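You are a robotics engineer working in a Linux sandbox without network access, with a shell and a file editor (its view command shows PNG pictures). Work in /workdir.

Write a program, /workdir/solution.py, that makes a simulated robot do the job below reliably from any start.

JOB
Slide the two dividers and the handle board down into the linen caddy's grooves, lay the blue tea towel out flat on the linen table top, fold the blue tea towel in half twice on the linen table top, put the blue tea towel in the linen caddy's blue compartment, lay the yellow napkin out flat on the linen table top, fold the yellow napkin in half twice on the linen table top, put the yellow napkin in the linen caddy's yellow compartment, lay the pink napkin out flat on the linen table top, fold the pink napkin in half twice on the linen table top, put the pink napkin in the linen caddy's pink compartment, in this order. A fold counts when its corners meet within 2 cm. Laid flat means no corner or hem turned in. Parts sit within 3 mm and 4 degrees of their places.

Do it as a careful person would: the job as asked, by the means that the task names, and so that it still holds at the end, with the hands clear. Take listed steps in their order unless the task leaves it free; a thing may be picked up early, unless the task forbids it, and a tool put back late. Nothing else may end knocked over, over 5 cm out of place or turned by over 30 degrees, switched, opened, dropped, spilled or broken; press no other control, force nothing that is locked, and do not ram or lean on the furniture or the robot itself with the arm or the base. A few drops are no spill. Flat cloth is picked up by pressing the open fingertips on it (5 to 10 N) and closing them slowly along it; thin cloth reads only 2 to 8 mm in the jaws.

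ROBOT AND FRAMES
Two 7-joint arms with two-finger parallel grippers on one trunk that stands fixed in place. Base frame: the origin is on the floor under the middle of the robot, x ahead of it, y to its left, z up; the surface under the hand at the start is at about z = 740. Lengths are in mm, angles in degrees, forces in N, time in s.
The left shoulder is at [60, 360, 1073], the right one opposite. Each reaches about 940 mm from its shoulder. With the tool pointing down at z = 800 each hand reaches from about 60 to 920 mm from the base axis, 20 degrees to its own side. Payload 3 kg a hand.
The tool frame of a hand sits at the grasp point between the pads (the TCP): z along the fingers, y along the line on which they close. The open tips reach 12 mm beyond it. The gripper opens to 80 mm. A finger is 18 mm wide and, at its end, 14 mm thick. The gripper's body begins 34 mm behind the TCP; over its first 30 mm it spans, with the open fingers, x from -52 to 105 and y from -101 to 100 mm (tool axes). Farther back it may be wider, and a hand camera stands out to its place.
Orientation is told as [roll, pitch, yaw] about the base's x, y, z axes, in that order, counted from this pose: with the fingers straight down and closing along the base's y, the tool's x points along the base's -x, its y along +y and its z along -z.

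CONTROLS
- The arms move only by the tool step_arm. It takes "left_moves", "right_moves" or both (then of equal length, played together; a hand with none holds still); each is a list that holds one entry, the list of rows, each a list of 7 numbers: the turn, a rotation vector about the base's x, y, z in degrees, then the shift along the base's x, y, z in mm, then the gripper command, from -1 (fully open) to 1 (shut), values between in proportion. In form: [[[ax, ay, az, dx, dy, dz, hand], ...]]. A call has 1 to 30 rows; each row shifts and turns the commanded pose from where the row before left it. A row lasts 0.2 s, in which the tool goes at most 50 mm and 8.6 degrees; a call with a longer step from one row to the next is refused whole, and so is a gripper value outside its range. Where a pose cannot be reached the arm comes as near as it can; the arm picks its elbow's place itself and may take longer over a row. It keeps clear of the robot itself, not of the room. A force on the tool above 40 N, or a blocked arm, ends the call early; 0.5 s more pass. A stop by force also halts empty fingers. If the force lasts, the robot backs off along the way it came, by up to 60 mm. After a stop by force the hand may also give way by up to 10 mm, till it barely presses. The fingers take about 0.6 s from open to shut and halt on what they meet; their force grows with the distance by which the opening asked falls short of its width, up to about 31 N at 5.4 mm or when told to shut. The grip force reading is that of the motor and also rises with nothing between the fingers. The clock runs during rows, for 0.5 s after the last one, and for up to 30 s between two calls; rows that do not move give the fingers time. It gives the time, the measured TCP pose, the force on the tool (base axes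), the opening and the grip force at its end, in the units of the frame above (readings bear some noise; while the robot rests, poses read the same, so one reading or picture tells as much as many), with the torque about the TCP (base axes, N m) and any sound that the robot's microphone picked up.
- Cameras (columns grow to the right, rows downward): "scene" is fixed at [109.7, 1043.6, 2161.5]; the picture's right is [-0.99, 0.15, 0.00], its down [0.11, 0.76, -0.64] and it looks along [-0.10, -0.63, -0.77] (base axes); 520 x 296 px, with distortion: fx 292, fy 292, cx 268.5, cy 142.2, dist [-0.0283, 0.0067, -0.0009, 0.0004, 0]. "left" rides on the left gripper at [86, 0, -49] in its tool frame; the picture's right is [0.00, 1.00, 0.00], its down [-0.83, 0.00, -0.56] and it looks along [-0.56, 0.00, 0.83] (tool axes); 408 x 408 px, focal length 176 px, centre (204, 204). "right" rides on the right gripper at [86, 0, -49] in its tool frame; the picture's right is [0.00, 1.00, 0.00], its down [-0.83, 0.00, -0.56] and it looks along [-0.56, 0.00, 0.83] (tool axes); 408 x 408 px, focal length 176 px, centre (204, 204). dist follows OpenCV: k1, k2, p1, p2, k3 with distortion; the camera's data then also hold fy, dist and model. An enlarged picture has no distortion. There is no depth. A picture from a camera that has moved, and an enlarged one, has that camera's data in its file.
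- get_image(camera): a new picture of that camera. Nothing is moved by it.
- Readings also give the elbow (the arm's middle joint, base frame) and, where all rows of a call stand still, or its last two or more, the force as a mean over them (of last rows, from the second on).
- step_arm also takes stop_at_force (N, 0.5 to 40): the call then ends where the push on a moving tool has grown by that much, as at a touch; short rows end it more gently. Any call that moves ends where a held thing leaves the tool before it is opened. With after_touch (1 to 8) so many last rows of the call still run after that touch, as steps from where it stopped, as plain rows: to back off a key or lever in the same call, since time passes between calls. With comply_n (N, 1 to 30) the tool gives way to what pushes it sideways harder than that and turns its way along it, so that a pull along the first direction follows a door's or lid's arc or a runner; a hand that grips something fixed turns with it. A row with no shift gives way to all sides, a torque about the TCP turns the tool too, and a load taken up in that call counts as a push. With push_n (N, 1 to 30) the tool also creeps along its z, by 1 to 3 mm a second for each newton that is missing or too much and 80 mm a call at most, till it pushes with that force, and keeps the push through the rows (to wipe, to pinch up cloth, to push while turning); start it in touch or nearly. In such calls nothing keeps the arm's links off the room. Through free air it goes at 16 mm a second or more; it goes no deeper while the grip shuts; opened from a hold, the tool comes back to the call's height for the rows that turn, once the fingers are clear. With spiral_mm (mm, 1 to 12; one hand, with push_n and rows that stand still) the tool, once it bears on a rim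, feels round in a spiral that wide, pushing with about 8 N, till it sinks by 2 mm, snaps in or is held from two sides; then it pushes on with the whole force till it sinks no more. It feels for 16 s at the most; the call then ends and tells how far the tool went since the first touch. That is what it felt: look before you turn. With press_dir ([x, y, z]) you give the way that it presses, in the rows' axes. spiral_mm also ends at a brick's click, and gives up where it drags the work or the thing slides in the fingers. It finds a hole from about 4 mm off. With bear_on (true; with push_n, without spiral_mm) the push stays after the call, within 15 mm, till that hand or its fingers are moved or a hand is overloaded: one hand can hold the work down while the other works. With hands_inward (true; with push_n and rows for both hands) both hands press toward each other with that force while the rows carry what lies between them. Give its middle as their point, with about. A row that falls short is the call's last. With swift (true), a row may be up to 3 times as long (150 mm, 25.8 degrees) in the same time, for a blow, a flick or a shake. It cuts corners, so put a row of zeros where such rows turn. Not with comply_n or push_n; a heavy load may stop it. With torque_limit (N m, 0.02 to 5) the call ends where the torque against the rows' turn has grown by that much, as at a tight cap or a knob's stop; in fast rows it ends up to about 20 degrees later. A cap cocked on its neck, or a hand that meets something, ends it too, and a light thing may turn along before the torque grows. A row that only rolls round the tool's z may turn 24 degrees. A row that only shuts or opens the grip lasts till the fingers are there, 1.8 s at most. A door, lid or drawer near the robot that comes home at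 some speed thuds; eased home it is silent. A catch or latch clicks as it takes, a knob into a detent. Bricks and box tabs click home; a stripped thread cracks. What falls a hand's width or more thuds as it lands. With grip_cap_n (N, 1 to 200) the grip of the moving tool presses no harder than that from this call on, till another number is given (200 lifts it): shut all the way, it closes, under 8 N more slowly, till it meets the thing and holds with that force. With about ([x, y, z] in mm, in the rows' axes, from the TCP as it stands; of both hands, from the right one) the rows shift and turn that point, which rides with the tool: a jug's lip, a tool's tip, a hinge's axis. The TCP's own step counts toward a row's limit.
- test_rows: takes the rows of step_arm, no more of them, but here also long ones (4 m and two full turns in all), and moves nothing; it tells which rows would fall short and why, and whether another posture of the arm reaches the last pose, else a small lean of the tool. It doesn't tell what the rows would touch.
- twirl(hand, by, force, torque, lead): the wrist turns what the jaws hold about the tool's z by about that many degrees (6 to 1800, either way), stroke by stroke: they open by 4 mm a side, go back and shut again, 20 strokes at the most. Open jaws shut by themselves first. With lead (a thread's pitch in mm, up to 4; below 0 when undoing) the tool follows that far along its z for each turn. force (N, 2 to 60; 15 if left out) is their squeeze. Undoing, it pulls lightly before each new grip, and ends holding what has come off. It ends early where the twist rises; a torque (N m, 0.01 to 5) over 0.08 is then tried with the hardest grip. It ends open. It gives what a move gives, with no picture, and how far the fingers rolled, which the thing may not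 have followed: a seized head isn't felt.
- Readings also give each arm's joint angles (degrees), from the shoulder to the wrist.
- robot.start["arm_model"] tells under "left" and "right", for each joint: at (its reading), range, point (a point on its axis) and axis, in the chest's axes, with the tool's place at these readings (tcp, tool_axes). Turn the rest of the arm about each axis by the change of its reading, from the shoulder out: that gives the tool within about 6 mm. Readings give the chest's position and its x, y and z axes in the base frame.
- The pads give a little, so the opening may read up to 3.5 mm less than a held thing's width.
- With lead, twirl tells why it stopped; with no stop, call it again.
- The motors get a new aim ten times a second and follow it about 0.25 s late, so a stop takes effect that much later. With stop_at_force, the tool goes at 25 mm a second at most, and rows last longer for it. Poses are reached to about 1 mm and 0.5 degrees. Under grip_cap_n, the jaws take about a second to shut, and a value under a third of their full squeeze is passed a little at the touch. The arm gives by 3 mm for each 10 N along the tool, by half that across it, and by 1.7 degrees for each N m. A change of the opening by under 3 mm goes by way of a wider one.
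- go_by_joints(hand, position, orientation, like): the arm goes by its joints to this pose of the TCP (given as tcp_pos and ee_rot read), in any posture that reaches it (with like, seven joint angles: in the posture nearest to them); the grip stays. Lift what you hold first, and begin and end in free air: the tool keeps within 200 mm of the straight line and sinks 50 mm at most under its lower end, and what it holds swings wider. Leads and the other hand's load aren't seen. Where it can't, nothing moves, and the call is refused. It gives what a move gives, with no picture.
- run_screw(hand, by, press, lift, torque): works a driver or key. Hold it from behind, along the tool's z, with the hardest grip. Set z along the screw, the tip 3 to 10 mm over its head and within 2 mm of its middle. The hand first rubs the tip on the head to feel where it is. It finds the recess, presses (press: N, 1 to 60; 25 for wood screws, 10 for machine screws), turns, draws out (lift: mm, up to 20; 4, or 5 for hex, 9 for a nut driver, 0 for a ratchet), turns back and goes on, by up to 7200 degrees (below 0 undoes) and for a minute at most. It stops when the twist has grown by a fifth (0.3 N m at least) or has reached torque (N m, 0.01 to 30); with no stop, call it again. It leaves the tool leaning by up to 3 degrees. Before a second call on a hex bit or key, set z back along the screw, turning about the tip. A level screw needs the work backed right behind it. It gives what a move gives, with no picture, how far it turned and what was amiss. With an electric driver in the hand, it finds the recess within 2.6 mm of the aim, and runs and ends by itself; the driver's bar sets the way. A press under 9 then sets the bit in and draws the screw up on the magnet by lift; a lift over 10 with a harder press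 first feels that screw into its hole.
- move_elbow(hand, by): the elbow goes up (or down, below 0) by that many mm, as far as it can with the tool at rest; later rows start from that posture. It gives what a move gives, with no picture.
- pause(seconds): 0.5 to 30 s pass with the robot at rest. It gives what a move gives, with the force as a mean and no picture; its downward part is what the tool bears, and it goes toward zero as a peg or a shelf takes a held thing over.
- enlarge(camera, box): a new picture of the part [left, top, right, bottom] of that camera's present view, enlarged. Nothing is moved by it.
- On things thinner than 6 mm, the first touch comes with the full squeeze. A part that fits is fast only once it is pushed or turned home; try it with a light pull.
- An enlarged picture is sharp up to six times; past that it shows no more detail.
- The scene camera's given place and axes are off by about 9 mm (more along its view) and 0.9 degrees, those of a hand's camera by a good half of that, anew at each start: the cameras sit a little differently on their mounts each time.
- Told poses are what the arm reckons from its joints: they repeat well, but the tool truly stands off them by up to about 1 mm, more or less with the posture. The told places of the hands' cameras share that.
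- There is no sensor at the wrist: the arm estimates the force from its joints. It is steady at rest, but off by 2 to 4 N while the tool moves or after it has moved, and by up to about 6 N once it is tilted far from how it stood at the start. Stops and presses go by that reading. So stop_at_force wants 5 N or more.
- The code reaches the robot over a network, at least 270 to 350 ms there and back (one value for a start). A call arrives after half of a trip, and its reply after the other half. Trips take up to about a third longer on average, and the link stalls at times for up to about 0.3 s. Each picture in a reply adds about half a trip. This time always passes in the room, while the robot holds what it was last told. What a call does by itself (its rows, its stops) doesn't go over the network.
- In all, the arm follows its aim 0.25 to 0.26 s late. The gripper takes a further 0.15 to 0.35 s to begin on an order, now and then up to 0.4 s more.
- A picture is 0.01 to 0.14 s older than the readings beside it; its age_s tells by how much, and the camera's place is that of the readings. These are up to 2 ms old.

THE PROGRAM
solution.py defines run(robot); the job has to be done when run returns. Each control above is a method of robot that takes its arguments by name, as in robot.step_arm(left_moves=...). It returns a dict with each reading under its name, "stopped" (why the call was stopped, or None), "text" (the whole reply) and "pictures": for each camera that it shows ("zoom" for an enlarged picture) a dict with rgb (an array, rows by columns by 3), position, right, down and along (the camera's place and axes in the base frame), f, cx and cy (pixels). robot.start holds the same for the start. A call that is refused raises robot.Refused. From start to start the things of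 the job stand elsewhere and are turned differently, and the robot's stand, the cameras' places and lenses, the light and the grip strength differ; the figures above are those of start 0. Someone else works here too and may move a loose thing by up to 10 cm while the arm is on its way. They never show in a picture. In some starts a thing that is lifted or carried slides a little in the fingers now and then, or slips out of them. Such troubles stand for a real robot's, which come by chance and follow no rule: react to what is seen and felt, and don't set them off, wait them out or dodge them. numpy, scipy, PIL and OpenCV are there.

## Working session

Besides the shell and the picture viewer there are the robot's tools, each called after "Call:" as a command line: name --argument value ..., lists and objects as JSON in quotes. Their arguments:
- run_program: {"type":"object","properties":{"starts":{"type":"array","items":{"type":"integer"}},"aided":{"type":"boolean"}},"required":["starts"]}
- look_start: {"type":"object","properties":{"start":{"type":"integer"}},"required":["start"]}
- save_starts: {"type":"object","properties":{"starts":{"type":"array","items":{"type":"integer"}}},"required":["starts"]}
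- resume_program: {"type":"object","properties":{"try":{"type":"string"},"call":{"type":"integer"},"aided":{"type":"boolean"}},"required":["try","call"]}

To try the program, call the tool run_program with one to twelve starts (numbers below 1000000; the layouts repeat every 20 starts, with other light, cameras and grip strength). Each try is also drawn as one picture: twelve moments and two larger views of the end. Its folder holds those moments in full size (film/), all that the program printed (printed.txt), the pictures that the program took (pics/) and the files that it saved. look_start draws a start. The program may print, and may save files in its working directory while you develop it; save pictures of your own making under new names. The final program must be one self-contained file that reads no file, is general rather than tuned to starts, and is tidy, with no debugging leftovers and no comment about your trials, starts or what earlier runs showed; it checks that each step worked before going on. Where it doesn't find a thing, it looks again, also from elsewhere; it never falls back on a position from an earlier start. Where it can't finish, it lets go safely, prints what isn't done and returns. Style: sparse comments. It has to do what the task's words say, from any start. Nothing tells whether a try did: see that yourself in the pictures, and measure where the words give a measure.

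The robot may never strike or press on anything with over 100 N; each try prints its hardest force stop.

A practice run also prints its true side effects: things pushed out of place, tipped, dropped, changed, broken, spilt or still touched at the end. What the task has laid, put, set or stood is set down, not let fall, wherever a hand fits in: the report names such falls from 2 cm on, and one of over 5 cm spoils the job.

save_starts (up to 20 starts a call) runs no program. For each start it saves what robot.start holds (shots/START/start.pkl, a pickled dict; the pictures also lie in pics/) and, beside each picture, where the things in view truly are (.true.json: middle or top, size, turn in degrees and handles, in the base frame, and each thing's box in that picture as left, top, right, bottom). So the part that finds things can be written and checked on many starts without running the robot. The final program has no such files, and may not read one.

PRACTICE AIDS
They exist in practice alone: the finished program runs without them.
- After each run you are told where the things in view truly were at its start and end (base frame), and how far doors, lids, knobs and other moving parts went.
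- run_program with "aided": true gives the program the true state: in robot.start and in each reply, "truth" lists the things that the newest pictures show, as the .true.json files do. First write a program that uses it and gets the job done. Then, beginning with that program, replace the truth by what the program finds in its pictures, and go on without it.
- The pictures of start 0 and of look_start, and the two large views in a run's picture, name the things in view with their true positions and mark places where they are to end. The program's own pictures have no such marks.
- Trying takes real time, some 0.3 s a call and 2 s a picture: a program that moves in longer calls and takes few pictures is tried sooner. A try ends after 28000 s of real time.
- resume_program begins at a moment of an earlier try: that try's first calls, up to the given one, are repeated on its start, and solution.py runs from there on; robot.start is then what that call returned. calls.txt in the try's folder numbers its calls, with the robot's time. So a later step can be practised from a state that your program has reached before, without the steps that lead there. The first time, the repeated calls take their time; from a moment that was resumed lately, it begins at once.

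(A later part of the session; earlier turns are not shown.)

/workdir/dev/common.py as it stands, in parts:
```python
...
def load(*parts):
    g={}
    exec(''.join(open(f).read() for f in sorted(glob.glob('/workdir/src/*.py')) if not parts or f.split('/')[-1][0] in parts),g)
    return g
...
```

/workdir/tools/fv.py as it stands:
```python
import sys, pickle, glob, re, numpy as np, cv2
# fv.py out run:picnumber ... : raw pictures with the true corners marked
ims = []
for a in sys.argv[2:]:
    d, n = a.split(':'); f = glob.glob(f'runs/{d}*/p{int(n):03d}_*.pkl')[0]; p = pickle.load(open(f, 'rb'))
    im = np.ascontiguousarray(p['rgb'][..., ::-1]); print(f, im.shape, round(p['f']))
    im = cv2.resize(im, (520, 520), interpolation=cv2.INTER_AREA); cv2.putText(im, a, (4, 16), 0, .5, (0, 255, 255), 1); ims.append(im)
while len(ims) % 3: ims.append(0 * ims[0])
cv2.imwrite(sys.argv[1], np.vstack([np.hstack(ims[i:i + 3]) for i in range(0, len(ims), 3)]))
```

Call:
run_program --starts '[230,232,224,233,220,227,235,229,239,234,238,226]' --aided true

```text
start 230: the program ran to its end; ended at 800 s after 372 calls; force stops 0; side effects: ln towel on the floor; ln napkin on the floor; picture: runs/068_start230/film.png
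truly, at the start (base frame, mm): caddy handle board middle [865.0, -122.0, 780.0], turned -88.0 degrees; white divider middle [789.0, -124.0, 765.0], turned -88.0 degrees; white divider middle [827.0, -123.0, 765.0], turned -88.0 degrees; blue tea towel middle [650.0, 7.0, 756.0], its own corners [[615.0, 61.0, 741.0], [532.0, -31.0, 741.0], [728.0, -35.0, 741.0], [672.0, 133.0, 741.0]], 41% lying open; linen table top top [774.0, -11.0, 740.0], turned -90.0 degrees; linen caddy's blue compartment top [726.0, -395.0, 748.0], turned -90.0 degrees; yellow napkin middle [543.0, 402.0, 755.0], its own corners [[449.0, 478.0, 742.0], [440.0, 372.0, 741.0], [555.0, 316.0, 741.0], [667.0, 415.0, 746.0]], 36% lying open; linen caddy's yellow compartment top [560.0, -395.0, 748.0], turned -90.0 degrees; pink napkin middle [783.0, 343.0, 756.0], its own corners [[772.0, 457.0, 742.0], [792.0, 372.0, 741.0], [817.0, 223.0, 741.0], [707.0, 372.0, 741.0]], 36% lying open; linen caddy's pink compartment top [892.0, -395.0, 748.0], turned -90.0 degrees; linen caddy middle [726.0, -395.0, 779.0], turned -90.0 degrees; slotted holder middle [827.0, -123.0, 748.0], turned -88.0 degrees
truly, at the end (base frame, mm): caddy handle board middle [477.0, -383.0, 783.0], turned -91.0 degrees; white divider middle [643.0, -387.0, 768.0], turned -91.0 degrees; white divider middle [809.0, -389.0, 768.0], turned -91.0 degrees; blue tea towel middle [308.0, -710.0, 15.0], its own corners [[343.0, -752.0, 1.0], [397.0, -763.0, 1.0], [400.0, -690.0, 1.0], [366.0, -582.0, 12.0]], 24% lying open; linen table top top [774.0, -11.0, 740.0], turned -90.0 degrees; linen caddy's blue compartment top [726.0, -387.0, 748.0], turned -91.0 degrees; linen caddy's yellow compartment top [560.0, -385.0,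 748.0], turned -91.0 degrees; pink napkin middle [894.0, -383.0, 752.0], its own corners [[835.0, -332.0, 749.0], [832.0, -326.0, 764.0], [827.0, -329.0, 763.0], [837.0, -336.0, 759.0]], 27% lying open; linen caddy's pink compartment top [892.0, -390.0, 748.0], turned -91.0 degrees; linen caddy middle [726.0, -387.0, 779.0], turned -91.0 degrees; slotted holder middle [827.0, -123.0, 748.0], turned -88.0 degrees

start 232: the program ran to its end; ended at 631 s after 293 calls; force stops 0; side effects: ln towel on the floor; picture: runs/068_start232/film.png
truly, at the start (base frame, mm): caddy handle board middle [809.0, -129.0, 780.0], turned -89.0 degrees; white divider middle [733.0, -130.0, 765.0], turned -89.0 degrees; white divider middle [771.0, -129.0, 765.0], turned -89.0 degrees; blue tea towel middle [599.0, -43.0, 756.0], its own corners [[565.0, 11.0, 741.0], [482.0, -81.0, 741.0], [677.0, -85.0, 741.0], [622.0, 83.0, 741.0]], 40% lying open; linen table top top [724.0, -61.0, 740.0], turned -90.0 degrees; linen caddy's blue compartment top [676.0, -445.0, 748.0], turned -90.0 degrees; yellow napkin middle [510.0, 319.0, 757.0], its own corners [[474.0, 431.0, 745.0], [403.0, 336.0, 741.0], [508.0, 229.0, 741.0], [613.0, 295.0, 742.0]], 31% lying open; linen caddy's yellow compartment top [510.0, -445.0, 748.0], turned -90.0 degrees; pink napkin middle [794.0, 289.0, 755.0], its own corners [[783.0, 414.0, 741.0], [816.0, 351.0, 741.0], [825.0, 149.0, 741.0], [716.0, 304.0, 741.0]], 37% lying open; linen caddy's pink compartment top [842.0, -445.0, 748.0], turned -90.0 degrees; linen caddy middle [676.0, -445.0, 779.0], turned -90.0 degrees; slotted holder middle [771.0, -129.0, 748.0], turned -89.0 degrees
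truly, at the end (base frame, mm): caddy handle board middle [427.0, -443.0, 783.0], turned -90.0 degrees; white divider middle [592.0, -444.0, 768.0], turned -90.0 degrees; white divider middle [758.0, -444.0, 768.0], turned -90.0 degrees; blue tea towel middle [339.0, -823.0, 20.0], its own corners [[401.0, -859.0, 1.0], [452.0, -839.0, 1.0], [335.0, -745.0, 1.0], [263.0, -701.0, 2.0]], 26% lying open; linen table top top [724.0, -61.0, 740.0], turned -90.0 degrees; linen caddy's blue compartment top [676.0, -444.0, 748.0], turned -90.0 degrees; yellow napkin middle [316.0, 716.0, 741.0], its own corners [[441.0, 716.0, 741.0], [332.0, 760.0, 741.0], [337.0, 688.0, 741.0], [276.0, 606.0, 707.0]], 33% lying open; linen caddy's yellow compartment top [510.0, -444.0, 748.0], turned -90.0 degrees; pink napkin middle [842.0, -441.0, 751.0], its own corners [[785.0, -385.0, 749.0], [777.0, -387.0, 752.0], [776.0, -385.0, 751.0], [781.0, -389.0, 750.0]], 27% lying open; linen caddy's pink compartment top [842.0, -444.0, 748.0], turned -90.0 degrees; linen caddy middle [676.0, -444.0, 779.0], turned -90.0 degrees; slotted holder middle [757.0, -140.0, 748.0], turned -78.0 degrees

start 224: the program ran to its end; ended at 660 s after 295 calls; force stops 0; side effects: ln towel on the floor; picture: runs/068_start224/film.png
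truly, at the start (base frame, mm): caddy handle board middle [771.0, -183.0, 780.0], turned -86.0 degrees; white divider middle [695.0, -188.0, 765.0], turned -86.0 degrees; white divider middle [733.0, -186.0, 765.0], turned -86.0 degrees; blue tea towel middle [550.0, -93.0, 756.0], its own corners [[515.0, -39.0, 741.0], [432.0, -131.0, 741.0], [628.0, -135.0, 741.0], [572.0, 33.0, 741.0]], 41% lying open; linen table top top [674.0, -111.0, 740.0], turned -90.0 degrees; linen caddy's blue compartment top [626.0, -495.0, 748.0], turned -90.0 degrees; yellow napkin middle [477.0, 221.0, 757.0], its own corners [[418.0, 308.0, 741.0], [379.0, 180.0, 741.0], [504.0, 148.0, 741.0], [598.0, 246.0, 741.0]], 31% lying open; linen caddy's yellow compartment top [460.0, -495.0, 748.0], turned -90.0 degrees; pink napkin middle [741.0, 259.0, 757.0], its own corners [[762.0, 385.0, 769.0], [744.0, 314.0, 741.0], [786.0, 149.0, 741.0], [654.0, 245.0, 741.0]], 32% lying open; linen caddy's pink compartment top [792.0, -495.0, 748.0], turned -90.0 degrees; linen caddy middle [626.0, -495.0, 779.0], turned -90.0 degrees; slotted holder middle [733.0, -186.0, 748.0], turned -86.0 degrees
truly, at the end (base frame, mm): caddy handle board middle [377.0, -492.0, 783.0], turned -90.0 degrees; white divider middle [543.0, -493.0, 768.0], turned -90.0 degrees; white divider middle [709.0, -493.0, 768.0], turned -90.0 degrees; blue tea towel middle [308.0, -843.0, 13.0], its own corners [[288.0, -854.0, 4.0], [379.0, -963.0, 1.0], [383.0, -774.0, 1.0], [230.0, -707.0, 1.0]], 38% lying open; linen table top top [674.0, -111.0, 740.0], turned -90.0 degrees; linen caddy's blue compartment top [626.0, -492.0, 748.0], turned -90.0 degrees; yellow napkin middle [352.0, 699.0, 756.0], its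 own corners [[405.0, 691.0, 741.0], [356.0, 817.0, 741.0], [326.0, 673.0, 741.0], [442.0, 653.0, 741.0]], 36% lying open; linen caddy's yellow compartment top [460.0, -492.0, 748.0], turned -90.0 degrees; pink napkin middle [789.0, -486.0, 753.0], its own corners [[733.0, -428.0, 761.0], [775.0, -450.0, 753.0], [729.0, -429.0, 752.0], [728.0, -427.0, 758.0]], 27% lying open; linen caddy's pink compartment top [792.0, -492.0, 748.0], turned -90.0 degrees; linen caddy middle [626.0, -492.0, 779.0], turned -90.0 degrees; slotted holder middle [733.0, -186.0, 748.0], turned -86.0 degrees

start 233: the program ran to its end; ended at 805 s after 353 calls; force stops 0; side effects: ln towel on the floor; ln napkin on the floor; picture: runs/068_start233/film.png
truly, at the start (base frame, mm): caddy handle board middle [785.0, 74.0, 780.0], turned -90.0 degrees; white divider middle [709.0, 74.0, 765.0], turned -90.0 degrees; white divider middle [747.0, 74.0, 765.0], turned -90.0 degrees; blue tea towel middle [550.0, 156.0, 756.0], its own corners [[515.0, 211.0, 741.0], [432.0, 119.0, 741.0], [628.0, 114.0, 741.0], [572.0, 283.0, 741.0]], 41% lying open; linen table top top [674.0, 139.0, 740.0], turned -90.0 degrees; linen caddy's blue compartment top [626.0, -245.0, 748.0], turned -90.0 degrees; yellow napkin middle [474.0, 441.0, 760.0], its own corners [[392.0, 515.0, 744.0], [398.0, 393.0, 741.0], [482.0, 357.0, 741.0], [597.0, 485.0, 743.0]], 33% lying open; linen caddy's yellow compartment top [460.0, -245.0, 748.0], turned -90.0 degrees; pink napkin middle [727.0, 468.0, 753.0], its own corners [[732.0, 581.0, 741.0], [745.0, 518.0, 741.0], [721.0, 311.0, 741.0], [661.0, 522.0, 741.0]], 43% lying open; linen caddy's pink compartment top [792.0, -245.0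, 748.0], turned -90.0 degrees; linen caddy middle [626.0, -245.0, 779.0], turned -90.0 degrees; slotted holder middle [747.0, 74.0, 748.0], turned -90.0 degrees
truly, at the end (base frame, mm): caddy handle board middle [377.0, -244.0, 783.0], turned -90.0 degrees; white divider middle [543.0, -245.0, 768.0], turned -90.0 degrees; white divider middle [709.0, -244.0, 768.0], turned -90.0 degrees; blue tea towel middle [251.0, -600.0, 10.0], its own corners [[220.0, -685.0, 1.0], [271.0, -728.0, 3.0], [225.0, -497.0, 1.0], [167.0, -472.0, 1.0]], 37% lying open; linen table top top [674.0, 139.0, 740.0], turned -90.0 degrees; linen caddy's blue compartment top [626.0, -244.0, 748.0], turned -90.0 degrees; yellow napkin middle [236.0, 622.0, 9.0], its own corners [[241.0, 476.0, 1.0], [100.0, 571.0, 23.0], [202.0, 672.0, 34.0], [285.0, 683.0, 1.0]], 51% lying open; linen caddy's yellow compartment top [460.0, -244.0, 748.0], turned -90.0 degrees; pink napkin middle [493.0, 10.0, 752.0], its own corners [[404.0, 85.0, 741.0], [559.0, 28.0, 755.0], [478.0, 100.0, 749.0], [452.0, -49.0, 755.0]], 38% lying open; linen caddy's pink compartment top [792.0, -244.0, 748.0], turned -90.0 degrees

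start 220: the program ran to its end; ended at 831 s after 373 calls; force stops 0; side effects: ln towel on the floor; ln napkin on the floor; picture: runs/068_start220/film.png
truly, at the start (base frame, mm): caddy handle board middle [809.0, -18.0, 780.0], turned -91.0 degrees; white divider middle [733.0, -16.0, 765.0], turned -91.0 degrees; white divider middle [771.0, -17.0, 765.0], turned -91.0 degrees; blue tea towel middle [599.0, 7.0, 757.0], its own corners [[565.0, 61.0, 741.0], [482.0, -31.0, 741.0], [678.0, -35.0, 741.0], [622.0, 133.0, 741.0]], 40% lying open; linen table top top [724.0, -11.0, 740.0], turned -90.0 degrees; linen caddy's blue compartment top [676.0, -395.0, 748.0], turned -90.0 degrees; yellow napkin middle [493.0, 292.0, 757.0], its own corners [[410.0, 374.0, 744.0], [403.0, 261.0, 741.0], [506.0, 206.0, 741.0], [608.0, 329.0, 744.0]], 34% lying open; linen caddy's yellow compartment top [510.0, -395.0, 748.0], turned -90.0 degrees; pink napkin middle [717.0, 392.0, 756.0], its own corners [[726.0, 502.0, 741.0], [744.0, 440.0, 741.0], [769.0, 370.0, 751.0], [646.0, 418.0, 741.0]], 29% lying open; linen caddy's pink compartment top [842.0, -395.0, 748.0], turned -90.0 degrees; linen caddy middle [676.0, -395.0, 779.0], turned -90.0 degrees; slotted holder middle [771.0, -17.0, 748.0], turned -91.0 degrees
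truly, at the end (base frame, mm): caddy handle board middle [428.0, -394.0, 783.0], turned -90.0 degrees; white divider middle [593.0, -393.0, 768.0], turned -90.0 degrees; white divider middle [759.0, -392.0, 768.0], turned -90.0 degrees; blue tea towel middle [359.0, -753.0, 15.0], its own corners [[422.0, -843.0, 1.0], [463.0, -862.0, 23.0], [402.0, -635.0, 1.0], [381.0, -620.0, 8.0]], 34% lying open; linen table top top [724.0, -11.0, 740.0], turned -90.0 degrees; linen caddy's blue compartment top [676.0, -393.0, 748.0], turned -90.0 degrees; linen caddy's yellow compartment top [510.0, -394.0, 748.0], turned -90.0 degrees; pink napkin middle [557.0, 19.0, 744.0], its own corners [[609.0, -38.0, 742.0], [619.0, -40.0, 741.0], [617.0, -39.0, 747.0], [613.0, -38.0, 741.0]], 26% lying open; linen caddy's pink compartment top [842.0, -393.0, 748.0], turned -90.0 degrees; slotted holder middle [770.0, -17.0, 748.0], turned -91.0 degrees; caddy leaflet middle [970.0, 59.0, 873.0], turned -90.0 degrees

start 227: the program ran to its end; ended at 635 s after 291 calls; force stops 0; side effects: ln towel on the floor; picture: runs/068_start227/film.png
truly, at the start (base frame, mm): caddy handle board middle [811.0, -50.0, 780.0], turned -85.0 degrees; white divider middle [736.0, -57.0, 765.0], turned -85.0 degrees; white divider middle [773.0, -54.0, 765.0], turned -85.0 degrees; blue tea towel middle [599.0, 57.0, 756.0], its own corners [[565.0, 111.0, 741.0], [482.0, 19.0, 741.0], [678.0, 14.0, 741.0], [622.0, 183.0, 741.0]], 40% lying open; linen table top top [724.0, 39.0, 740.0], turned -90.0 degrees; linen caddy's blue compartment top [676.0, -345.0, 748.0], turned -90.0 degrees; yellow napkin middle [516.0, 427.0, 759.0], its own corners [[451.0,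 518.0, 753.0], [411.0, 409.0, 741.0], [511.0, 349.0, 741.0], [641.0, 468.0, 750.0]], 36% lying open; linen caddy's yellow compartment top [510.0, -345.0, 748.0], turned -90.0 degrees; pink napkin middle [745.0, 423.0, 757.0], its own corners [[734.0, 524.0, 741.0], [755.0, 470.0, 741.0], [785.0, 394.0, 751.0], [671.0, 443.0, 741.0]], 30% lying open; linen caddy's pink compartment top [842.0, -345.0, 748.0], turned -90.0 degrees; linen caddy middle [676.0, -345.0, 779.0], turned -90.0 degrees; slotted holder middle [773.0, -54.0, 748.0], turned -85.0 degrees
truly, at the end (base frame, mm): caddy handle board middle [426.0, -342.0, 783.0], turned -90.0 degrees; white divider middle [592.0, -343.0, 768.0], turned -90.0 degrees; white divider middle [758.0, -343.0, 768.0], turned -90.0 degrees; blue tea towel middle [249.0, -679.0, 13.0], its own corners [[179.0, -752.0, 1.0], [352.0, -821.0, 3.0], [243.0, -604.0, 1.0], [222.0, -572.0, 1.0]], 40% lying open; linen table top top [724.0, 39.0, 740.0], turned -90.0 degrees; linen caddy's blue compartment top [676.0, -343.0, 748.0], turned -90.0 degrees; yellow napkin middle [628.0, -107.0, 747.0], its own corners [[670.0, 57.0, 743.0], [623.0, -106.0, 741.0], [595.0, -217.0, 741.0], [718.0, -174.0, 750.0]], 55% lying open; linen caddy's yellow compartment top [510.0, -342.0, 748.0], turned -90.0 degrees; pink napkin middle [505.0, -26.0, 743.0], its own corners [[629.0, -153.0, 754.0], [631.0, 101.0, 741.0], [379.0, 101.0, 741.0], [387.0, -143.0, 753.0]], 100% lying open; linen caddy's pink compartment top [842.0, -343.0, 748.0], turned -90.0 degrees

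start 235: the program ran to its end; ended at 457 s after 245 calls; force stops 0; side effects: none; picture: runs/068_start235/film.png
truly, at the start (base frame, mm): caddy handle board middle [720.0, -61.0, 780.0], turned -102.0 degrees; white divider middle [645.0, -46.0, 765.0], turned -102.0 degrees; white divider middle [683.0, -53.0, 765.0], turned -102.0 degrees; blue tea towel middle [500.0, 7.0, 756.0], its own corners [[465.0, 61.0, 741.0], [382.0, -31.0, 741.0], [578.0, -35.0, 741.0], [522.0, 133.0, 741.0]], 41% lying open; linen table top top [624.0, -11.0, 740.0], turned -90.0 degrees; linen caddy's blue compartment top [576.0, -395.0, 748.0], turned -90.0 degrees; yellow napkin middle [412.0, 362.0, 758.0], its own corners [[324.0, 442.0, 748.0], [313.0, 318.0, 741.0], [448.0, 287.0, 743.0], [525.0, 413.0, 742.0]], 33% lying open; pink napkin middle [631.0, 362.0, 754.0], its own corners [[635.0, 485.0, 741.0], [650.0, 412.0, 741.0], [630.0, 211.0, 744.0], [554.0, 392.0, 741.0]], 41% lying open; linen caddy's pink compartment top [742.0, -395.0, 748.0], turned -90.0 degrees; linen caddy middle [576.0, -395.0, 779.0], turned -90.0 degrees; slotted holder middle [683.0, -53.0, 748.0], turned -102.0 degrees; caddy leaflet middle [868.0, 50.0, 873.0], turned -90.0 degrees
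truly, at the end (base frame, mm): caddy handle board middle [746.0, -79.0, 769.0], turned -101.0 degrees; white divider middle [493.0, -392.0, 768.0], turned -90.0 degrees; white divider middle [659.0, -391.0, 768.0], turned -90.0 degrees; blue tea towel middle [500.0, 7.0, 756.0], its own corners [[465.0, 61.0, 741.0], [382.0, -31.0, 741.0], [578.0, -35.0, 741.0], [522.0, 133.0, 741.0]], 41% lying open; linen table top top [624.0, -11.0, 740.0], turned -90.0 degrees; linen caddy's blue compartment top [576.0, -392.0, 748.0], turned -90.0 degrees; yellow napkin middle [412.0, 362.0, 758.0], its own corners [[324.0, 442.0, 748.0], [313.0, 318.0, 741.0], [448.0, 287.0, 743.0], [525.0, 413.0, 742.0]], 33% lying open; linen caddy's yellow compartment top [410.0, -391.0, 748.0], turned -90.0 degrees; pink napkin middle [631.0, 362.0, 754.0], its own corners [[635.0, 485.0, 741.0], [650.0, 412.0, 741.0], [630.0, 211.0, 744.0], [554.0, 392.0, 741.0]], 41% lying open; linen caddy's pink compartment top [742.0, -392.0, 748.0], turned -90.0 degrees; slotted holder middle [682.0, -53.0, 748.0], turned -101.0 degrees; caddy leaflet middle [868.0, 50.0, 873.0], turned -90.0 degrees; linen caddy middle [576.0, -392.0, 779.0], turned -90.0 degrees

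start 229: the program ran to its end; ended at 661 s after 316 calls; force stops 0; side effects: ln towel on the floor; picture: runs/068_start229/film.png
truly, at the start (base frame, mm): caddy handle board middle [671.0, 31.0, 780.0], turned -88.0 degrees; white divider middle [595.0, 29.0, 765.0], turned -88.0 degrees; white divider middle [633.0, 30.0, 765.0], turned -88.0 degrees; blue tea towel middle [450.0, 156.0, 756.0], its own corners [[415.0, 211.0, 741.0], [332.0, 119.0, 741.0], [528.0, 114.0, 741.0], [472.0, 283.0, 741.0]], 41% lying open; linen table top top [574.0, 139.0, 740.0], turned -90.0 degrees; linen caddy's blue compartment top [526.0, -245.0, 748.0], turned -90.0 degrees; yellow napkin middle [358.0, 530.0, 757.0], its own corners [[260.0, 586.0, 741.0], [297.0, 460.0, 741.0], [402.0, 467.0, 741.0], [465.0, 592.0, 746.0]], 32% lying open; linen caddy's yellow compartment top [360.0, -245.0, 748.0], turned -90.0 degrees; pink napkin middle [623.0, 498.0, 756.0], its own corners [[675.0, 605.0, 753.0], [643.0, 554.0, 741.0], [635.0, 372.0, 741.0], [568.0, 532.0, 741.0]], 29% lying open; linen caddy's pink compartment top [692.0, -245.0, 748.0], turned -90.0 degrees; linen caddy middle [526.0, -245.0, 779.0], turned -90.0 degrees; slotted holder middle [633.0, 30.0, 748.0], turned -88.0 degrees
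truly, at the end (base frame, mm): caddy handle board middle [277.0, -243.0, 783.0], turned -90.0 degrees; white divider middle [443.0, -244.0, 768.0], turned -90.0 degrees; white divider middle [610.0, -244.0, 768.0], turned -90.0 degrees; blue tea towel middle [216.0, -583.0, 16.0], its own corners [[173.0, -637.0, 1.0], [250.0, -725.0, 8.0], [223.0, -485.0, 1.0], [207.0, -490.0, 1.0]], 28% lying open; linen table top top [574.0, 139.0, 740.0], turned -90.0 degrees; linen caddy's blue compartment top [526.0, -244.0, 748.0], turned -90.0 degrees; yellow napkin middle [356.0, -239.0, 752.0], its own corners [[303.0, -175.0, 755.0], [306.0, -177.0, 749.0], [305.0, -176.0, 750.0], [298.0, -174.0, 753.0]], 27% lying open; linen caddy's yellow compartment top [360.0, -244.0, 748.0], turned -90.0 degrees; pink napkin middle [623.0, 498.0, 756.0], its own corners [[675.0, 605.0, 753.0], [643.0, 554.0, 741.0], [635.0, 372.0, 741.0], [568.0, 532.0, 741.0]], 29% lying open; linen caddy's pink compartment top [692.0, -244.0, 748.0], turned -90.0 degrees; linen caddy middle [526.0, -244.0, 779.0], turned -90.0 degrees; slotted holder middle [624.0, 31.0, 748.0], turned -93.0 degrees

start 239: the program ran to its end; ended at 834 s after 376 calls; force stops 3, the hardest at 40 N; side effects: ln towel on the floor; picture: runs/068_start239/film.png
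truly, at the start (base frame, mm): caddy handle board middle [771.0, -191.0, 780.0], turned -106.0 degrees; white divider middle [697.0, -171.0, 765.0], turned -106.0 degrees; white divider middle [734.0, -181.0, 765.0], turned -106.0 degrees; blue tea towel middle [550.0, -93.0, 756.0], its own corners [[515.0, -39.0, 741.0], [432.0, -131.0, 741.0], [628.0, -135.0, 741.0], [572.0, 33.0, 741.0]], 41% lying open; linen table top top [674.0, -111.0, 740.0], turned -90.0 degrees; linen caddy's blue compartment top [626.0, -495.0, 748.0], turned -90.0 degrees; yellow napkin middle [462.0, 302.0, 759.0], its own corners [[368.0, 382.0, 772.0], [385.0, 246.0, 741.0], [499.0, 230.0, 741.0], [570.0, 355.0, 742.0]], 30% lying open; linen caddy's yellow compartment top [460.0, -495.0, 748.0], turned -90.0 degrees; pink napkin middle [747.0, 252.0, 758.0], its own corners [[738.0, 355.0, 741.0], [764.0, 291.0, 741.0], [784.0, 201.0, 755.0], [701.0, 285.0, 741.0]], 30% lying open; linen caddy's pink compartment top [792.0, -495.0, 748.0], turned -90.0 degrees; caddy leaflet middle [923.0, -48.0, 873.0], turned -91.0 degrees; linen caddy middle [626.0, -495.0, 779.0], turned -90.0 degrees; slotted holder middle [734.0, -181.0, 748.0], turned -106.0 degrees
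truly, at the end (base frame, mm): caddy handle board middle [377.0, -493.0, 783.0], turned -90.0 degrees; white divider middle [543.0, -493.0, 768.0], turned -90.0 degrees; white divider middle [709.0, -492.0, 768.0], turned -90.0 degrees; blue tea towel middle [304.0, -829.0, 20.0], its own corners [[253.0, -911.0, 3.0], [328.0, -946.0, 1.0], [349.0, -847.0, 1.0], [317.0, -713.0, 1.0]], 26% lying open; linen table top top [674.0, -111.0, 740.0], turned -90.0 degrees; linen caddy's blue compartment top [626.0, -492.0, 748.0], turned -90.0 degrees; yellow napkin middle [502.0, 24.0, 741.0], its own corners [[629.0, 96.0, 743.0], [375.0, 90.0, 742.0], [379.0, -98.0, 741.0], [622.0, -84.0, 750.0]], 88% lying open; linen caddy's yellow compartment top [460.0, -492.0, 748.0], turned -90.0 degrees; pink napkin middle [747.0, 252.0, 758.0], its own corners [[738.0, 355.0, 741.0], [764.0, 291.0, 741.0], [784.0, 201.0, 755.0], [701.0, 285.0, 741.0]], 30% lying open; linen caddy's pink compartment top [792.0, -492.0, 748.0], turned -90.0 degrees

start 234: the program ran to its end; ended at 839 s after 382 calls; force stops 0; side effects: ln towel on the floor; picture: runs/068_start234/film.png
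truly, at the start (base frame, mm): caddy handle board middle [813.0, -46.0, 780.0], turned -87.0 degrees; white divider middle [737.0, -50.0, 765.0], turned -87.0 degrees; white divider middle [775.0, -48.0, 765.0], turned -87.0 degrees; blue tea towel middle [599.0, 7.0, 757.0], its own corners [[565.0, 61.0, 741.0], [482.0, -31.0, 741.0], [677.0, -35.0, 741.0], [622.0, 133.0, 741.0]], 40% lying open; linen table top top [724.0, -11.0, 740.0], turned -90.0 degrees; linen caddy's blue compartment top [676.0, -395.0, 748.0], turned -90.0 degrees; yellow napkin middle [533.0, 414.0, 759.0], its own corners [[440.0, 475.0, 745.0], [435.0, 375.0, 741.0], [562.0, 351.0, 746.0], [641.0, 475.0, 745.0]], 32% lying open; linen caddy's yellow compartment top [510.0, -395.0, 748.0], turned -90.0 degrees; pink napkin middle [795.0, 352.0, 757.0], its own corners [[804.0, 476.0, 757.0], [815.0, 410.0, 741.0], [822.0, 231.0, 748.0], [734.0, 353.0, 742.0]], 34% lying open; linen caddy's pink compartment top [842.0, -395.0, 748.0], turned -90.0 degrees; linen caddy middle [676.0, -395.0, 779.0], turned -90.0 degrees; slotted holder middle [775.0, -48.0, 748.0], turned -87.0 degrees
truly, at the end (base frame, mm): caddy handle board middle [426.0, -390.0, 783.0], turned -91.0 degrees; white divider middle [592.0, -392.0, 768.0], turned -90.0 degrees; white divider middle [758.0, -392.0, 768.0], turned -91.0 degrees; blue tea towel middle [313.0, -723.0, 15.0], its own corners [[245.0, -845.0, 1.0], [430.0, -798.0, 1.0], [371.0, -720.0, 1.0], [322.0, -609.0, 1.0]], 30% lying open; linen table top top [724.0, -11.0, 740.0], turned -90.0 degrees; linen caddy's blue compartment top [676.0, -392.0, 748.0], turned -90.0 degrees; yellow napkin middle [528.0, 43.0, 742.0], its own corners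 [[651.0, -18.0, 749.0], [403.0, -17.0, 741.0], [400.0, -12.0, 741.0], [652.0, -12.0, 741.0]], 51% lying open; linen caddy's yellow compartment top [510.0, -391.0, 748.0], turned -90.0 degrees; pink napkin middle [795.0, 352.0, 757.0], its own corners [[804.0, 476.0, 757.0], [815.0, 410.0, 741.0], [822.0, 231.0, 748.0], [734.0, 353.0, 742.0]], 34% lying open; linen caddy's pink compartment top [842.0, -393.0, 748.0], turned -90.0 degrees; slotted holder middle [774.0, -48.0, 748.0], turned -88.0 degrees; linen caddy middle [676.0, -392.0, 779.0], turned -90.0 degrees

start 238: the program ran to its end; ended at 763 s after 337 calls; force stops 0; side effects: ln towel on the floor; picture: runs/068_start238/film.png
truly, at the start (base frame, mm): caddy handle board middle [768.0, 90.0, 780.0], turned -94.0 degrees; white divider middle [693.0, 95.0, 765.0], turned -94.0 degrees; white divider middle [730.0, 92.0, 765.0], turned -94.0 degrees; blue tea towel middle [550.0, 156.0, 756.0], its own corners [[515.0, 211.0, 741.0], [432.0, 119.0, 741.0], [628.0, 114.0, 741.0], [572.0, 283.0, 741.0]], 41% lying open; linen table top top [674.0, 139.0, 740.0], turned -90.0 degrees; linen caddy's blue compartment top [626.0, -245.0, 748.0], turned -90.0 degrees; yellow napkin middle [460.0, 501.0, 756.0], its own corners [[370.0, 579.0, 745.0], [357.0, 465.0, 741.0], [484.0, 418.0, 750.0], [582.0, 534.0, 747.0]], 34% lying open; linen caddy's yellow compartment top [460.0, -245.0, 748.0], turned -90.0 degrees; pink napkin middle [710.0, 506.0, 756.0], its own corners [[682.0, 604.0, 749.0], [719.0, 546.0, 741.0], [745.0, 449.0, 741.0], [673.0, 540.0, 741.0]], 27% lying open; linen caddy's pink compartment top [792.0, -245.0, 748.0], turned -90.0 degrees; slotted holder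 middle [730.0, 92.0, 748.0], turned -94.0 degrees; linen caddy middle [626.0, -245.0, 779.0], turned -90.0 degrees; caddy leaflet middle [918.0, 200.0, 873.0], turned -90.0 degrees
truly, at the end (base frame, mm): caddy handle board middle [378.0, -242.0, 783.0], turned -90.0 degrees; white divider middle [544.0, -243.0, 768.0], turned -90.0 degrees; white divider middle [710.0, -242.0, 768.0], turned -90.0 degrees; blue tea towel middle [295.0, -601.0, 15.0], its own corners [[261.0, -679.0, 1.0], [337.0, -679.0, 1.0], [325.0, -560.0, 1.0], [250.0, -474.0, 1.0]], 32% lying open; linen table top top [674.0, 139.0, 740.0], turned -90.0 degrees; linen caddy's blue compartment top [627.0, -242.0, 748.0], turned -90.0 degrees; yellow napkin middle [456.0, -237.0, 752.0], its own corners [[408.0, -176.0, 750.0], [406.0, -175.0, 749.0], [400.0, -175.0, 762.0], [397.0, -172.0, 760.0]], 27% lying open; linen caddy's yellow compartment top [461.0, -242.0, 748.0], turned -90.0 degrees; linen caddy's pink compartment top [793.0, -242.0, 748.0], turned -90.0 degrees; linen caddy middle [627.0, -242.0, 779.0], turned -90.0 degrees

start 226: the program ran to its end; ended at 829 s after 375 calls; force stops 0; side effects: ln towel on the floor; picture: runs/068_start226/film.png
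truly, at the start (base frame, mm): caddy handle board middle [770.0, -195.0, 780.0], turned -98.0 degrees; white divider middle [695.0, -184.0, 765.0], turned -98.0 degrees; white divider middle [732.0, -190.0, 765.0], turned -98.0 degrees; blue tea towel middle [550.0, -93.0, 756.0], its own corners [[515.0, -39.0, 741.0], [432.0, -131.0, 741.0], [628.0, -135.0, 741.0], [572.0, 33.0, 741.0]], 41% lying open; linen table top top [674.0, -111.0, 740.0], turned -90.0 degrees; linen caddy's blue compartment top [626.0, -495.0, 748.0], turned -90.0 degrees; yellow napkin middle [457.0, 201.0, 758.0], its own corners [[362.0, 270.0, 763.0], [369.0, 144.0, 741.0], [490.0, 135.0, 744.0], [544.0, 285.0, 742.0]], 34% lying open; linen caddy's yellow compartment top [460.0, -495.0, 748.0], turned -90.0 degrees; pink napkin middle [725.0, 251.0, 757.0], its own corners [[764.0, 358.0, 743.0], [742.0, 293.0, 741.0], [707.0, 106.0, 741.0], [652.0, 273.0, 741.0]], 33% lying open; linen caddy's pink compartment top [792.0, -495.0, 748.0], turned -90.0 degrees; slotted holder middle [732.0, -190.0, 748.0], turned -98.0 degrees; linen caddy middle [626.0, -495.0, 779.0], turned -90.0 degrees; caddy leaflet middle [922.0, -66.0, 873.0], turned -91.0 degrees
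truly, at the end (base frame, mm): caddy handle board middle [376.0, -492.0, 783.0], turned -90.0 degrees; white divider middle [542.0, -492.0, 768.0], turned -90.0 degrees; white divider middle [708.0, -492.0, 768.0], turned -90.0 degrees; blue tea towel middle [319.0, -854.0, 19.0], its own corners [[299.0, -910.0, 1.0], [384.0, -918.0, 1.0], [378.0, -864.0, 1.0], [307.0, -721.0, 1.0]], 26% lying open; linen table top top [674.0, -111.0, 740.0], turned -90.0 degrees; linen caddy's blue compartment top [626.0, -492.0, 748.0], turned -90.0 degrees; yellow napkin middle [499.0, 18.0, 741.0], its own corners [[380.0, 128.0, 757.0], [621.0, 141.0, 741.0], [623.0, -109.0, 741.0], [368.0, -108.0, 741.0]], 98% lying open; linen caddy's yellow compartment top [460.0, -491.0, 748.0], turned -90.0 degrees; pink napkin middle [725.0, 251.0, 757.0], its own corners [[764.0, 358.0, 743.0], [742.0, 293.0, 741.0], [707.0, 106.0, 741.0], [652.0, 273.0, 741.0]], 33% lying open; linen caddy's pink compartment top [792.0, -493.0, 748.0], turned -90.0 degrees
```

```bash
cd /workdir; python3 tools/seq.py 068 | cut -c1-400; for d in runs/068_*; do echo "== ${d: -3}" $(grep -h "seated\|NOT IN\|rescue\|drag\|FAILED" $d/log.txt | cut -c6-70 | tr -s ' ' | sed 's/seated/S/; s/divider//; s/handle board/H/'| tr '\n' ' ' | cut -c1-700); done; grep "FOLD\|STOW\|EAR\|fetch\|tuck\|Trace" runs/068_*/log.txt | cut -c15-17,32-230
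```

```text
220 L0 
  pink@285 30 TR miss 32 TR 37 c sp 65 e sp 77 W sm 101 to 102 W sp 90 to 90 W sm 90 to 90 W ! sm 96 to 103 to 103 FLAT@738 52 FOLD+@784 FAILED@830 END@830
224 L4 
  pink@297 33 TR 39 e sp 76 e sp 83 to 90 W sm 103 FLAT@504 53 FOLD+@548 27 FOLD+@596 STOW+@659 END@659
226 L6 
  yellow@240 32 TR 34 c miss 37 c sp 39 c sp 86 W sm 101 to 102 W sp 91 W sm 103 FLAT@536 52 FOLD-@584 52 W notouch 52 W sp 61 W miss 59 W miss 59 W sp 45 c sp 68 W sm FAILED@828 END@828
227 L7 
  pink@281 27 TR 20 TR ! 46 e miss 45 e sp 75 W sm 101 to 103 W sm 80 to 82 W sm 103 to 104 END@634
229 L9 
  yellow@267 32 TR 37 c sp 48 c miss 48 c sp 84 to 87 W sm 102 to 102 FLAT@510 53 FOLD+@554 27 FOLD+@602 STOW+@661 END@661
230 L10 ! 
  pink@350 37 TR ! 27 TR miss 28 TR miss 28 TR 26 c sp 27 c sp 56 W sp 88 W sm 103 FLAT@649 53 FOLD+@693 27 FOLD+@739 STOW+@799 END@799
232 L12 
  pink@283 37 TR 44 W ! sp 82 to 87 to 84 W sm 102 to 101 FLAT@477 53 FOLD+@521 27 FOLD+@568 STOW+@631 END@631
233 L13 
  pink@290 43 TR 35 e sp 31 c sp 47 c miss 48 e sp 85 to 87 to 100 FLAT@511 52 FOLD+@552 27 FOLD-@604 27 c sp 40 c sp 38 e sp 37 W miss 41 TR FAILED@805 END@805
234 L14 
  yellow@285 32 TR miss 34 TR 34 c sp 76 W sm 102 to 103 FLAT@457 53 FOLD+@500 27 FOLD-@549 27 c sp 80 to 81 to 85 W sm 101 to 101 W sp 89 W sm 102 FLAT@790 FAILED@838 END@838
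235 L15 FAILED@457 END@457
238 L18 
  yellow@275 33 TR 42 c sp 56 c sp 69 e sp 69 W sm 91 to 92 to 91 W notouch 91 W sm 104 FLAT@611 53 FOLD+@655 27 FOLD+@703 STOW+@762 END@762
239 L19 
  yellow@254 28 TR 40 c ! sp 65 e sp PD 21 TR 38 c sp 32 c ! sp ! 56 e sp 72 W sm ! ! ! 67 e sp 90 to 94 W sm 103 to 103 W sp 91 to 91 W sm FAILED@833 END@833
== 220 97] S near 171] S far 245] S H 830] FAILED too long
== 224 96] S near 188] S far 259] S H
== 226 89] S near 157] S far 223] S H 828] FAILED too long
== 227 94] S near 166] S far 190] NOT IN [80.0, 5.7] 246] S H
== 229 92] S near 115] NOT IN [80.0, 5.2] 175] S far 245] S H
== 230 77] NOT IN [80.0, 5.2] 92] rescue near [ 642. -350. 791. -104. 9. -3.] 118] rescued ('right', np.float64(34.60000000000002)) 164] S near 237] S far 310] S H
== 232 46] NOT IN [79.9, 5.3] 105] S near 179] S far 246] S H
== 233 90] S near 166] S far 193] NOT IN [5.7, 80.0] 249] S H 805] FAILED too long
== 234 99] S near 190] S far 265] S H 838] FAILED too long
== 235 91] S near 159] S far 246] rescue H [ 730. -74. 765. -100. 2. -63.] 246] drag 246] rescued None 457] FAILED the H would not go into its grooves
== 238 44] NOT IN [79.9, 5.2] 100] S near 175] S far 253] S H
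== 239 94] S near 167] S far 235] S H 833] FAILED too long
220  784] FOLD True mid [524.  46.] f 1 d 258 w 129 excess [0. 3.] [1. 0.] [-4. -4. -2. -1.] true [249, 5, 253, 4, 250, 252] [[125, -61, 4], [-124, -60, 6], [-125, -59, 1], [128, -61, 1]]
224  548] FOLD True mid [474.  46.] f 1 d 257 w 130 excess [-1.  3.] [-1.  4.] [-4. -1. -2. -2.] true [251, 6, 254, 5, 255, 250] [[-128, -56, 1], [123, -60, 1], [127, -64, 1], [-127, -61, 1]]
224  596] FOLD True mid [497.  23.] f -1 d 130 w 131 excess [2. 3.] [-4. -2. -5. -1.] true [6, 5, 4, 6, 6, 8] [[58, -62, 5], [60, -58, 1], [63, -62, 1], [64, -64, 4]]
224  659] STOW True out 0 -1 0 [48, 51, 6, 6, 10, 53] [[-59, 63, 21], [-17, 41, 13], [-63, 62, 12], [-64, 64, 18]]
226  584] FOLD False mid [475.  49.] f -3 d 260 w 128 excess [7. 0.] [7. 1.] [-15.  -3.   0.   0.] true [255, 9, 251, 23, 264, 243] [[-134, -44, 1], [121, -57, 1], [129, -60, 1], [-122, -64, 1]]
227  634]  tuck
229  554] FOLD True mid [377. 128.] f 1 d 258 w 130 excess [4. 3.] [6. 2.] [-7. -4. -0. -2.] true [256, 4, 252, 5, 257, 251] [[-130, -57, 1], [126, -60, 1], [127, -64, 1], [-125, -57, 2]]
229  602] FOLD True mid [405.  32.] f -1 d 131 w 131 excess [3. 3.] [-4. -3. -8. -1.] true [12, 2, 8, 12, 12, 9] [[53, -57, 13], [53, -59, 1], [54, -61, 2], [61, -62, 5]]
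229  661] STOW True out 0 1 3 [7, 2, 8, 5, 5, 9] [[-59, 69, 15], [-56, 67, 9], [-57, 68, 10], [-64, 70, 13]]
230  693] FOLD True mid [575.  47.] f -0 d 257 w 130 excess [1. 3.] [1. 3.] [-4. -6. -1. -2.] true [253, 1, 244, 14, 253, 244] [[126, -60, 1], [-127, -62, 1], [-127, -62, 2], [117, -58, 12]]
230  739] FOLD True mid [598.  22.] f -0 d 131 w 132 excess [4. 5.] [-3. -1. -8. -1.] true [17, 9, 14, 13, 16, 14] [[59, -58, 1], [55, -65, 16], [63, -62, 16], [54, -52, 11]]
230  799] STOW True out 0 2 5 [16, 6, 13, 11, 16, 12] [[-57, 58, 9], [-60, 64, 24], [-65, 61, 23], [-55, 54, 19]]
232  521] FOLD True mid [529.  45.] f -0 d 256 w 129 excess [5. 3.] [6. 1.] [-4. -4. -0. -1.] true [256, 7, 249, 18, 253, 251] [[126, -61, 1], [-130, -57, 1], [-127, -63, 1], [121, -51, 15]]
232  568] FOLD True mid [548.  19.] f -1 d 132 w 130 excess [5. 1.] [-3. -2. -3. -1.] true [5, 2, 8, 3, 7, 6] [[60, -59, 1], [64, -60, 4], [66, -61, 3], [60, -56, 2]]
232  631] STOW True out 0 4 2 [9, 2, 6, 6, 9, 5] [[-56, 61, 9], [-64, 59, 12], [-65, 61, 11], [-60, 57, 10]]
233  552] FOLD True mid [477. 127.] f -1 d 256 w 129 excess [6. 2.] [6. 5.] [-3. -7. -2. -1.] true [250, 6, 243, 13, 250, 243] [[128, -53, 1], [-122, -57, 6], [-122, -59, 12], [121, -63, 5]]
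233  604] FOLD False mid [512.  34.] f 1 d 128 w 135 excess [1. 8.] [-5. -7. -2. -2.] true [18, 7, 11, 6, 15, 17] [[61, -55, 1], [46, -65, 5], [53, -67, 5], [62, -61, 2]]
234  500] FOLD True mid [528.  46.] f -0 d 258 w 130 excess [2. 5.] [2. 2.] [-1. -7. -1. -3.] true [254, 5, 250, 7, 256, 248] [[130, -57, 1], [-124, -62, 1], [-126, -66, 2], [124, -61, 1]]
234  549] FOLD False mid [544.  21.] f 1 d 128 w 134 excess [-1.  8.] [-2. -9. -3. -1.] true [20, 8, 16, 2, 16, 19] [[67, -57, 1], [51, -67, 5], [58, -69, 2], [66, -56, 2]]
238  655] FOLD True mid [473. 132.] f 1 d 258 w 130 excess [-0.  2.] [-0.  2.] [-4. -5. -0. -0.] true [4, 253, 8, 252, 250, 255] [[124, -62, 3], [127, -61, 1], [-125, -51, 1], [-128, -59, 1]]
238  703] FOLD True mid [505.  37.] f 1 d 132 w 132 excess [4. 4.] [-5. -2. -7. -1.] true [2, 14, 7, 17, 13, 16] [[51, -59, 2], [52, -61, 1], [57, -58, 14], [60, -64, 15]]
238  762] STOW True out 0 4 3 [2, 14, 5, 15, 14, 15] [[-53, 66, 10], [-55, 67, 9], [-61, 67, 22], [-64, 70, 20]]
```

```bash
cd /workdir; tail -14 runs/068_start227/log.txt | cut -c1-200; cut -c1-200 runs/068_start235/log.txt; sed -n 85,135p runs/068_start235/calls.txt | awk '{printf "%s:%s:%s ", $1,$2,substr($4,1,4)}'; tail -8 runs/068_start224/log.txt | cut -c1-200; ls runs/068_start224/*.pkl | tail -5;  ls runs/068_start235/*.pkl | wc -l
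```

```text
[2383  634]  tuck
[2384  634] on.py", line 1626, in lay_flat
    grasp, grips = self.best_grasp(shape, stale, ear)
                   ~~~~~~~~~~~~~~~^^^^^^^^^^^^^^^^^^^
  File "solution.py", line 1604, in best_grasp
    grips = self.stance(grasp)
  File "solution.py", line 1942, in g
    o = after(self, r, *a)
  File "solution.py", line 1970, in <lambda>
    hook(Linen, 'stance', lambda s, r, g: log(' grasp', round(float(g.score), 2), int(norm(np.subtract(*g.ends))), 'whole' * g.whole, 'edge' * g.side, 'OK' if r else 'no'))
                                                                                                                   ~~~~~~~~^~~~~~~~~
TypeError: can't multiply sequence by non-int of type 'numpy.bool'

[2384  634] END
[   0    0] layout 15
[ 172   91] seated near divider
[ 183   98] REACH right (row 6: the arm is stretched; short by 4.0 mm and 1.0 degrees) [680.2, -163.9, 1086.4]
[ 308  159] seated far divider
[ 319  166] REACH right (row 6: the arm is stretched; short by 4.0 mm and 1.0 degrees) [679.7, -165.8, 1087.3]
[ 366  190] REACH right (row 6: the arm is stretched; short by 4.0 mm and 1.0 degrees) [680.9, -164.4, 1085.2]
[ 416  217] REACH right (row 6: the arm is stretched; short by 4.0 mm and 1.0 degrees) [679.7, -164.6, 1088.1]
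[ 475  246] rescue handle board [ 730.  -74.  765. -100.    2.  -63.]
[ 475  246] drag
[ 475  246] rescued None
[ 487  255] REACH right (row 6: the arm is stretched; short by 4.0 mm and 1.0 degrees) [679.6, -163.6, 1087.4]
[ 579  307] REACH right (row 6: the arm is stretched; short by 3.0 mm and 0.0 degrees) [680.0, -165.0, 1086.9]
[ 627  336] REACH right (row 1: joint 4 at its end (1 is at the shoulder); short by 15.0 mm and 3.0 degrees) [677.3, -175.3, 1089.7]
[ 718  389] REACH right (row 6: the arm is stretched; short by 4.0 mm and 1.0 degrees) [679.7, -165.5, 1087.7]
[ 760  414] REACH right (row 6: the arm is stretched; short by 4.0 mm and 1.0 degrees) [679.2, -164.9, 1088.2]
[ 802  439] REACH right (row 6: the arm is stretched; short by 4.0 mm and 1.0 degrees) [680.0, -165.8, 1086.9]
[ 831  457] FAILED the handle board would not go into its grooves
[ 831  457] END
85:176.4:step 86:178.6:step 87:180.6:step 88:182.9:step 89:185.9:step 90:186.2:enla 91:189.6:step 92:189.9:enla 93:193.7:step 94:194.0:enla 95:196.3:test 96:198.1:step 97:202.0:step 98:202.3:enla 99:203.6:step 100:205.7:step 101:207.8:step 102:209.4:step 103:210.7:step 104:213.7:step 105:214.1:enla 106:217.1:step 107:217.4:enla 108:220.4:step 109:220.7:enla 110:223.4:test 111:224.4:step 112:227.5:step 113:227.8:enla 114:229.1:step 115:231.2:step 116:233.2:step 117:234.9:step 118:236.1:step 119:239.2:step 120:239.5:enla 121:243.2:step 122:243.5:enla 123:246.4:step 124:246.8:enla 125:250.9:step 126:251.3:enla 127:254.7:step 128:255.0:enla 129:258.1:step 130:258.5:enla 131:260.6:test 132:261.6:step 133:264.7:step 134:265.0:enla 135:266.4:step [1721  586]  far 231 depth 257 true [[95, -58, 102], [229, -56, 1], [232, -60, 2], [96, -63, 101]]
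[1762  596] look 37 pink area 0.27 open 0.26
[1762  596] FOLD True mid [497.  23.] f -1 d 130 w 131 excess [2. 3.] [-4. -2. -5. -1.] true [6, 5, 4, 6, 6, 8] [[58, -62, 5], [60, -58, 1], [63, -62, 1], [64, -64, 4]]
[1774  603]  route 0 0
[1831  623]  station 38 [20.]
[1878  635]  clasp True [79.8, 3.4]
[2036  659] STOW True out 0 -1 0 [48, 51, 6, 6, 10, 53] [[-59, 63, 21], [-17, 41, 13], [-63, 62, 12], [-64, 64, 18]]
[2036  659] END
runs/068_start224/p036_far.pkl
runs/068_start224/p037_look.pkl
runs/068_start224/p038_corner.pkl
runs/068_start224/p039_corner.pkl
runs/068_start224/p040_stowed.pkl
64
```

```bash
cd /workdir; sed -i "s/'whole' \* g.whole/'whole' * bool(g.whole)/" exp/k0.py; python3 - <<'EOF'
import pickle,glob
for n in range(16,34):
    p=pickle.load(open(glob.glob(f'/workdir/runs/068_start235/p{n:03d}_*')[0],'rb')); s=p['state']
    print(n,s['time_s'],round(p['f']),s['right_tcp_pos'],s['right_ee_rot'],s['right_gripper_width'],[(t['centre'],t['yaw'],t['tilt']) for t in p['truth'] if 'board' in t['name']])
EOF
python3 tools/fv.py view/a.png 068_start235:21 068_start235:25 068_start235:29 068_start235:30 068_start235:33 068_start224:40
```

```text
16 115.2 296 [673.2, -96.1, 854.0] [0.2, -0.2, 78.6] 5.4 [([723.0, -61.0, 780.0], -102.0, 5)]
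17 119.8 176 [658.9, -437.8, 837.0] [-0.3, 0.1, 90.2] 5.4 [([723.0, -61.0, 780.0], -102.0, 5)]
18 162.3 179 [442.9, -230.0, 1159.3] [2.4, -5.9, -0.1] 79.9 [([723.0, -61.0, 780.0], -102.0, 5)]
19 165.6 234 [679.7, -165.8, 1087.3] [-8.6, 28.7, -3.1] 79.9 [([723.0, -61.0, 780.0], -102.0, 5)]
20 168.9 227 [565.8, -352.9, 1153.3] [19.3, 0.2, 32.6] 79.9 [([723.0, -61.0, 780.0], -102.0, 5)]
21 174.8 296 [716.3, -100.6, 861.3] [0.1, 0.2, 80.5] 51.8 [([723.0, -61.0, 780.0], -102.0, 5)]
22 185.9 179 [442.4, -230.6, 1159.6] [2.3, -5.8, 0.2] 79.6 [([746.0, -79.0, 769.0], -101.0, 72)]
23 189.6 235 [680.9, -164.4, 1085.2] [-8.9, 29.0, -3.6] 79.6 [([746.0, -79.0, 769.0], -101.0, 72)]
24 193.7 228 [565.7, -352.7, 1155.0] [19.2, 0.4, 32.9] 79.6 [([746.0, -79.0, 769.0], -101.0, 72)]
25 202.0 296 [707.9, -116.1, 861.5] [-0.2, -0.1, 79.3] 51.8 [([746.0, -79.0, 769.0], -101.0, 72)]
26 213.7 179 [442.8, -230.5, 1159.2] [2.4, -5.8, 0.5] 79.9 [([746.0, -79.0, 769.0], -101.0, 72)]
27 217.1 236 [679.7, -164.6, 1088.1] [-8.9, 29.0, -3.5] 79.9 [([746.0, -79.0, 769.0], -101.0, 72)]
28 220.4 227 [566.1, -353.8, 1153.2] [19.3, 0.2, 32.7] 79.9 [([746.0, -79.0, 769.0], -101.0, 72)]
29 227.5 296 [707.6, -116.4, 860.9] [0.0, -0.2, 79.4] 51.8 [([746.0, -79.0, 769.0], -101.0, 72)]
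30 239.2 179 [442.5, -229.9, 1159.9] [2.4, -5.8, 0.1] 79.6 [([746.0, -79.0, 769.0], -101.0, 72)]
31 243.2 236 [680.6, -162.4, 1085.9] [-8.5, 29.1, -2.9] 79.6 [([746.0, -79.0, 769.0], -101.0, 72)]
32 246.4 228 [568.3, -354.6, 1152.8] [19.5, 1.0, 32.8] 79.6 [([746.0, -79.0, 769.0], -101.0, 72)]
33 250.9 177 [442.9, -231.5, 1160.0] [2.1, -5.9, -0.6] 79.6 [([746.0, -79.0, 769.0], -101.0, 72)]
runs/068_start235/p021_find.pkl (408, 408, 3) 296
runs/068_start235/p025_find.pkl (408, 408, 3) 296
runs/068_start235/p029_find.pkl (408, 408, 3) 296
runs/068_start235/p030_find.pkl (408, 408, 3) 179
runs/068_start235/p033_find.pkl (408, 408, 3) 177
runs/068_start224/p040_stowed.pkl (408, 408, 3) 312
```

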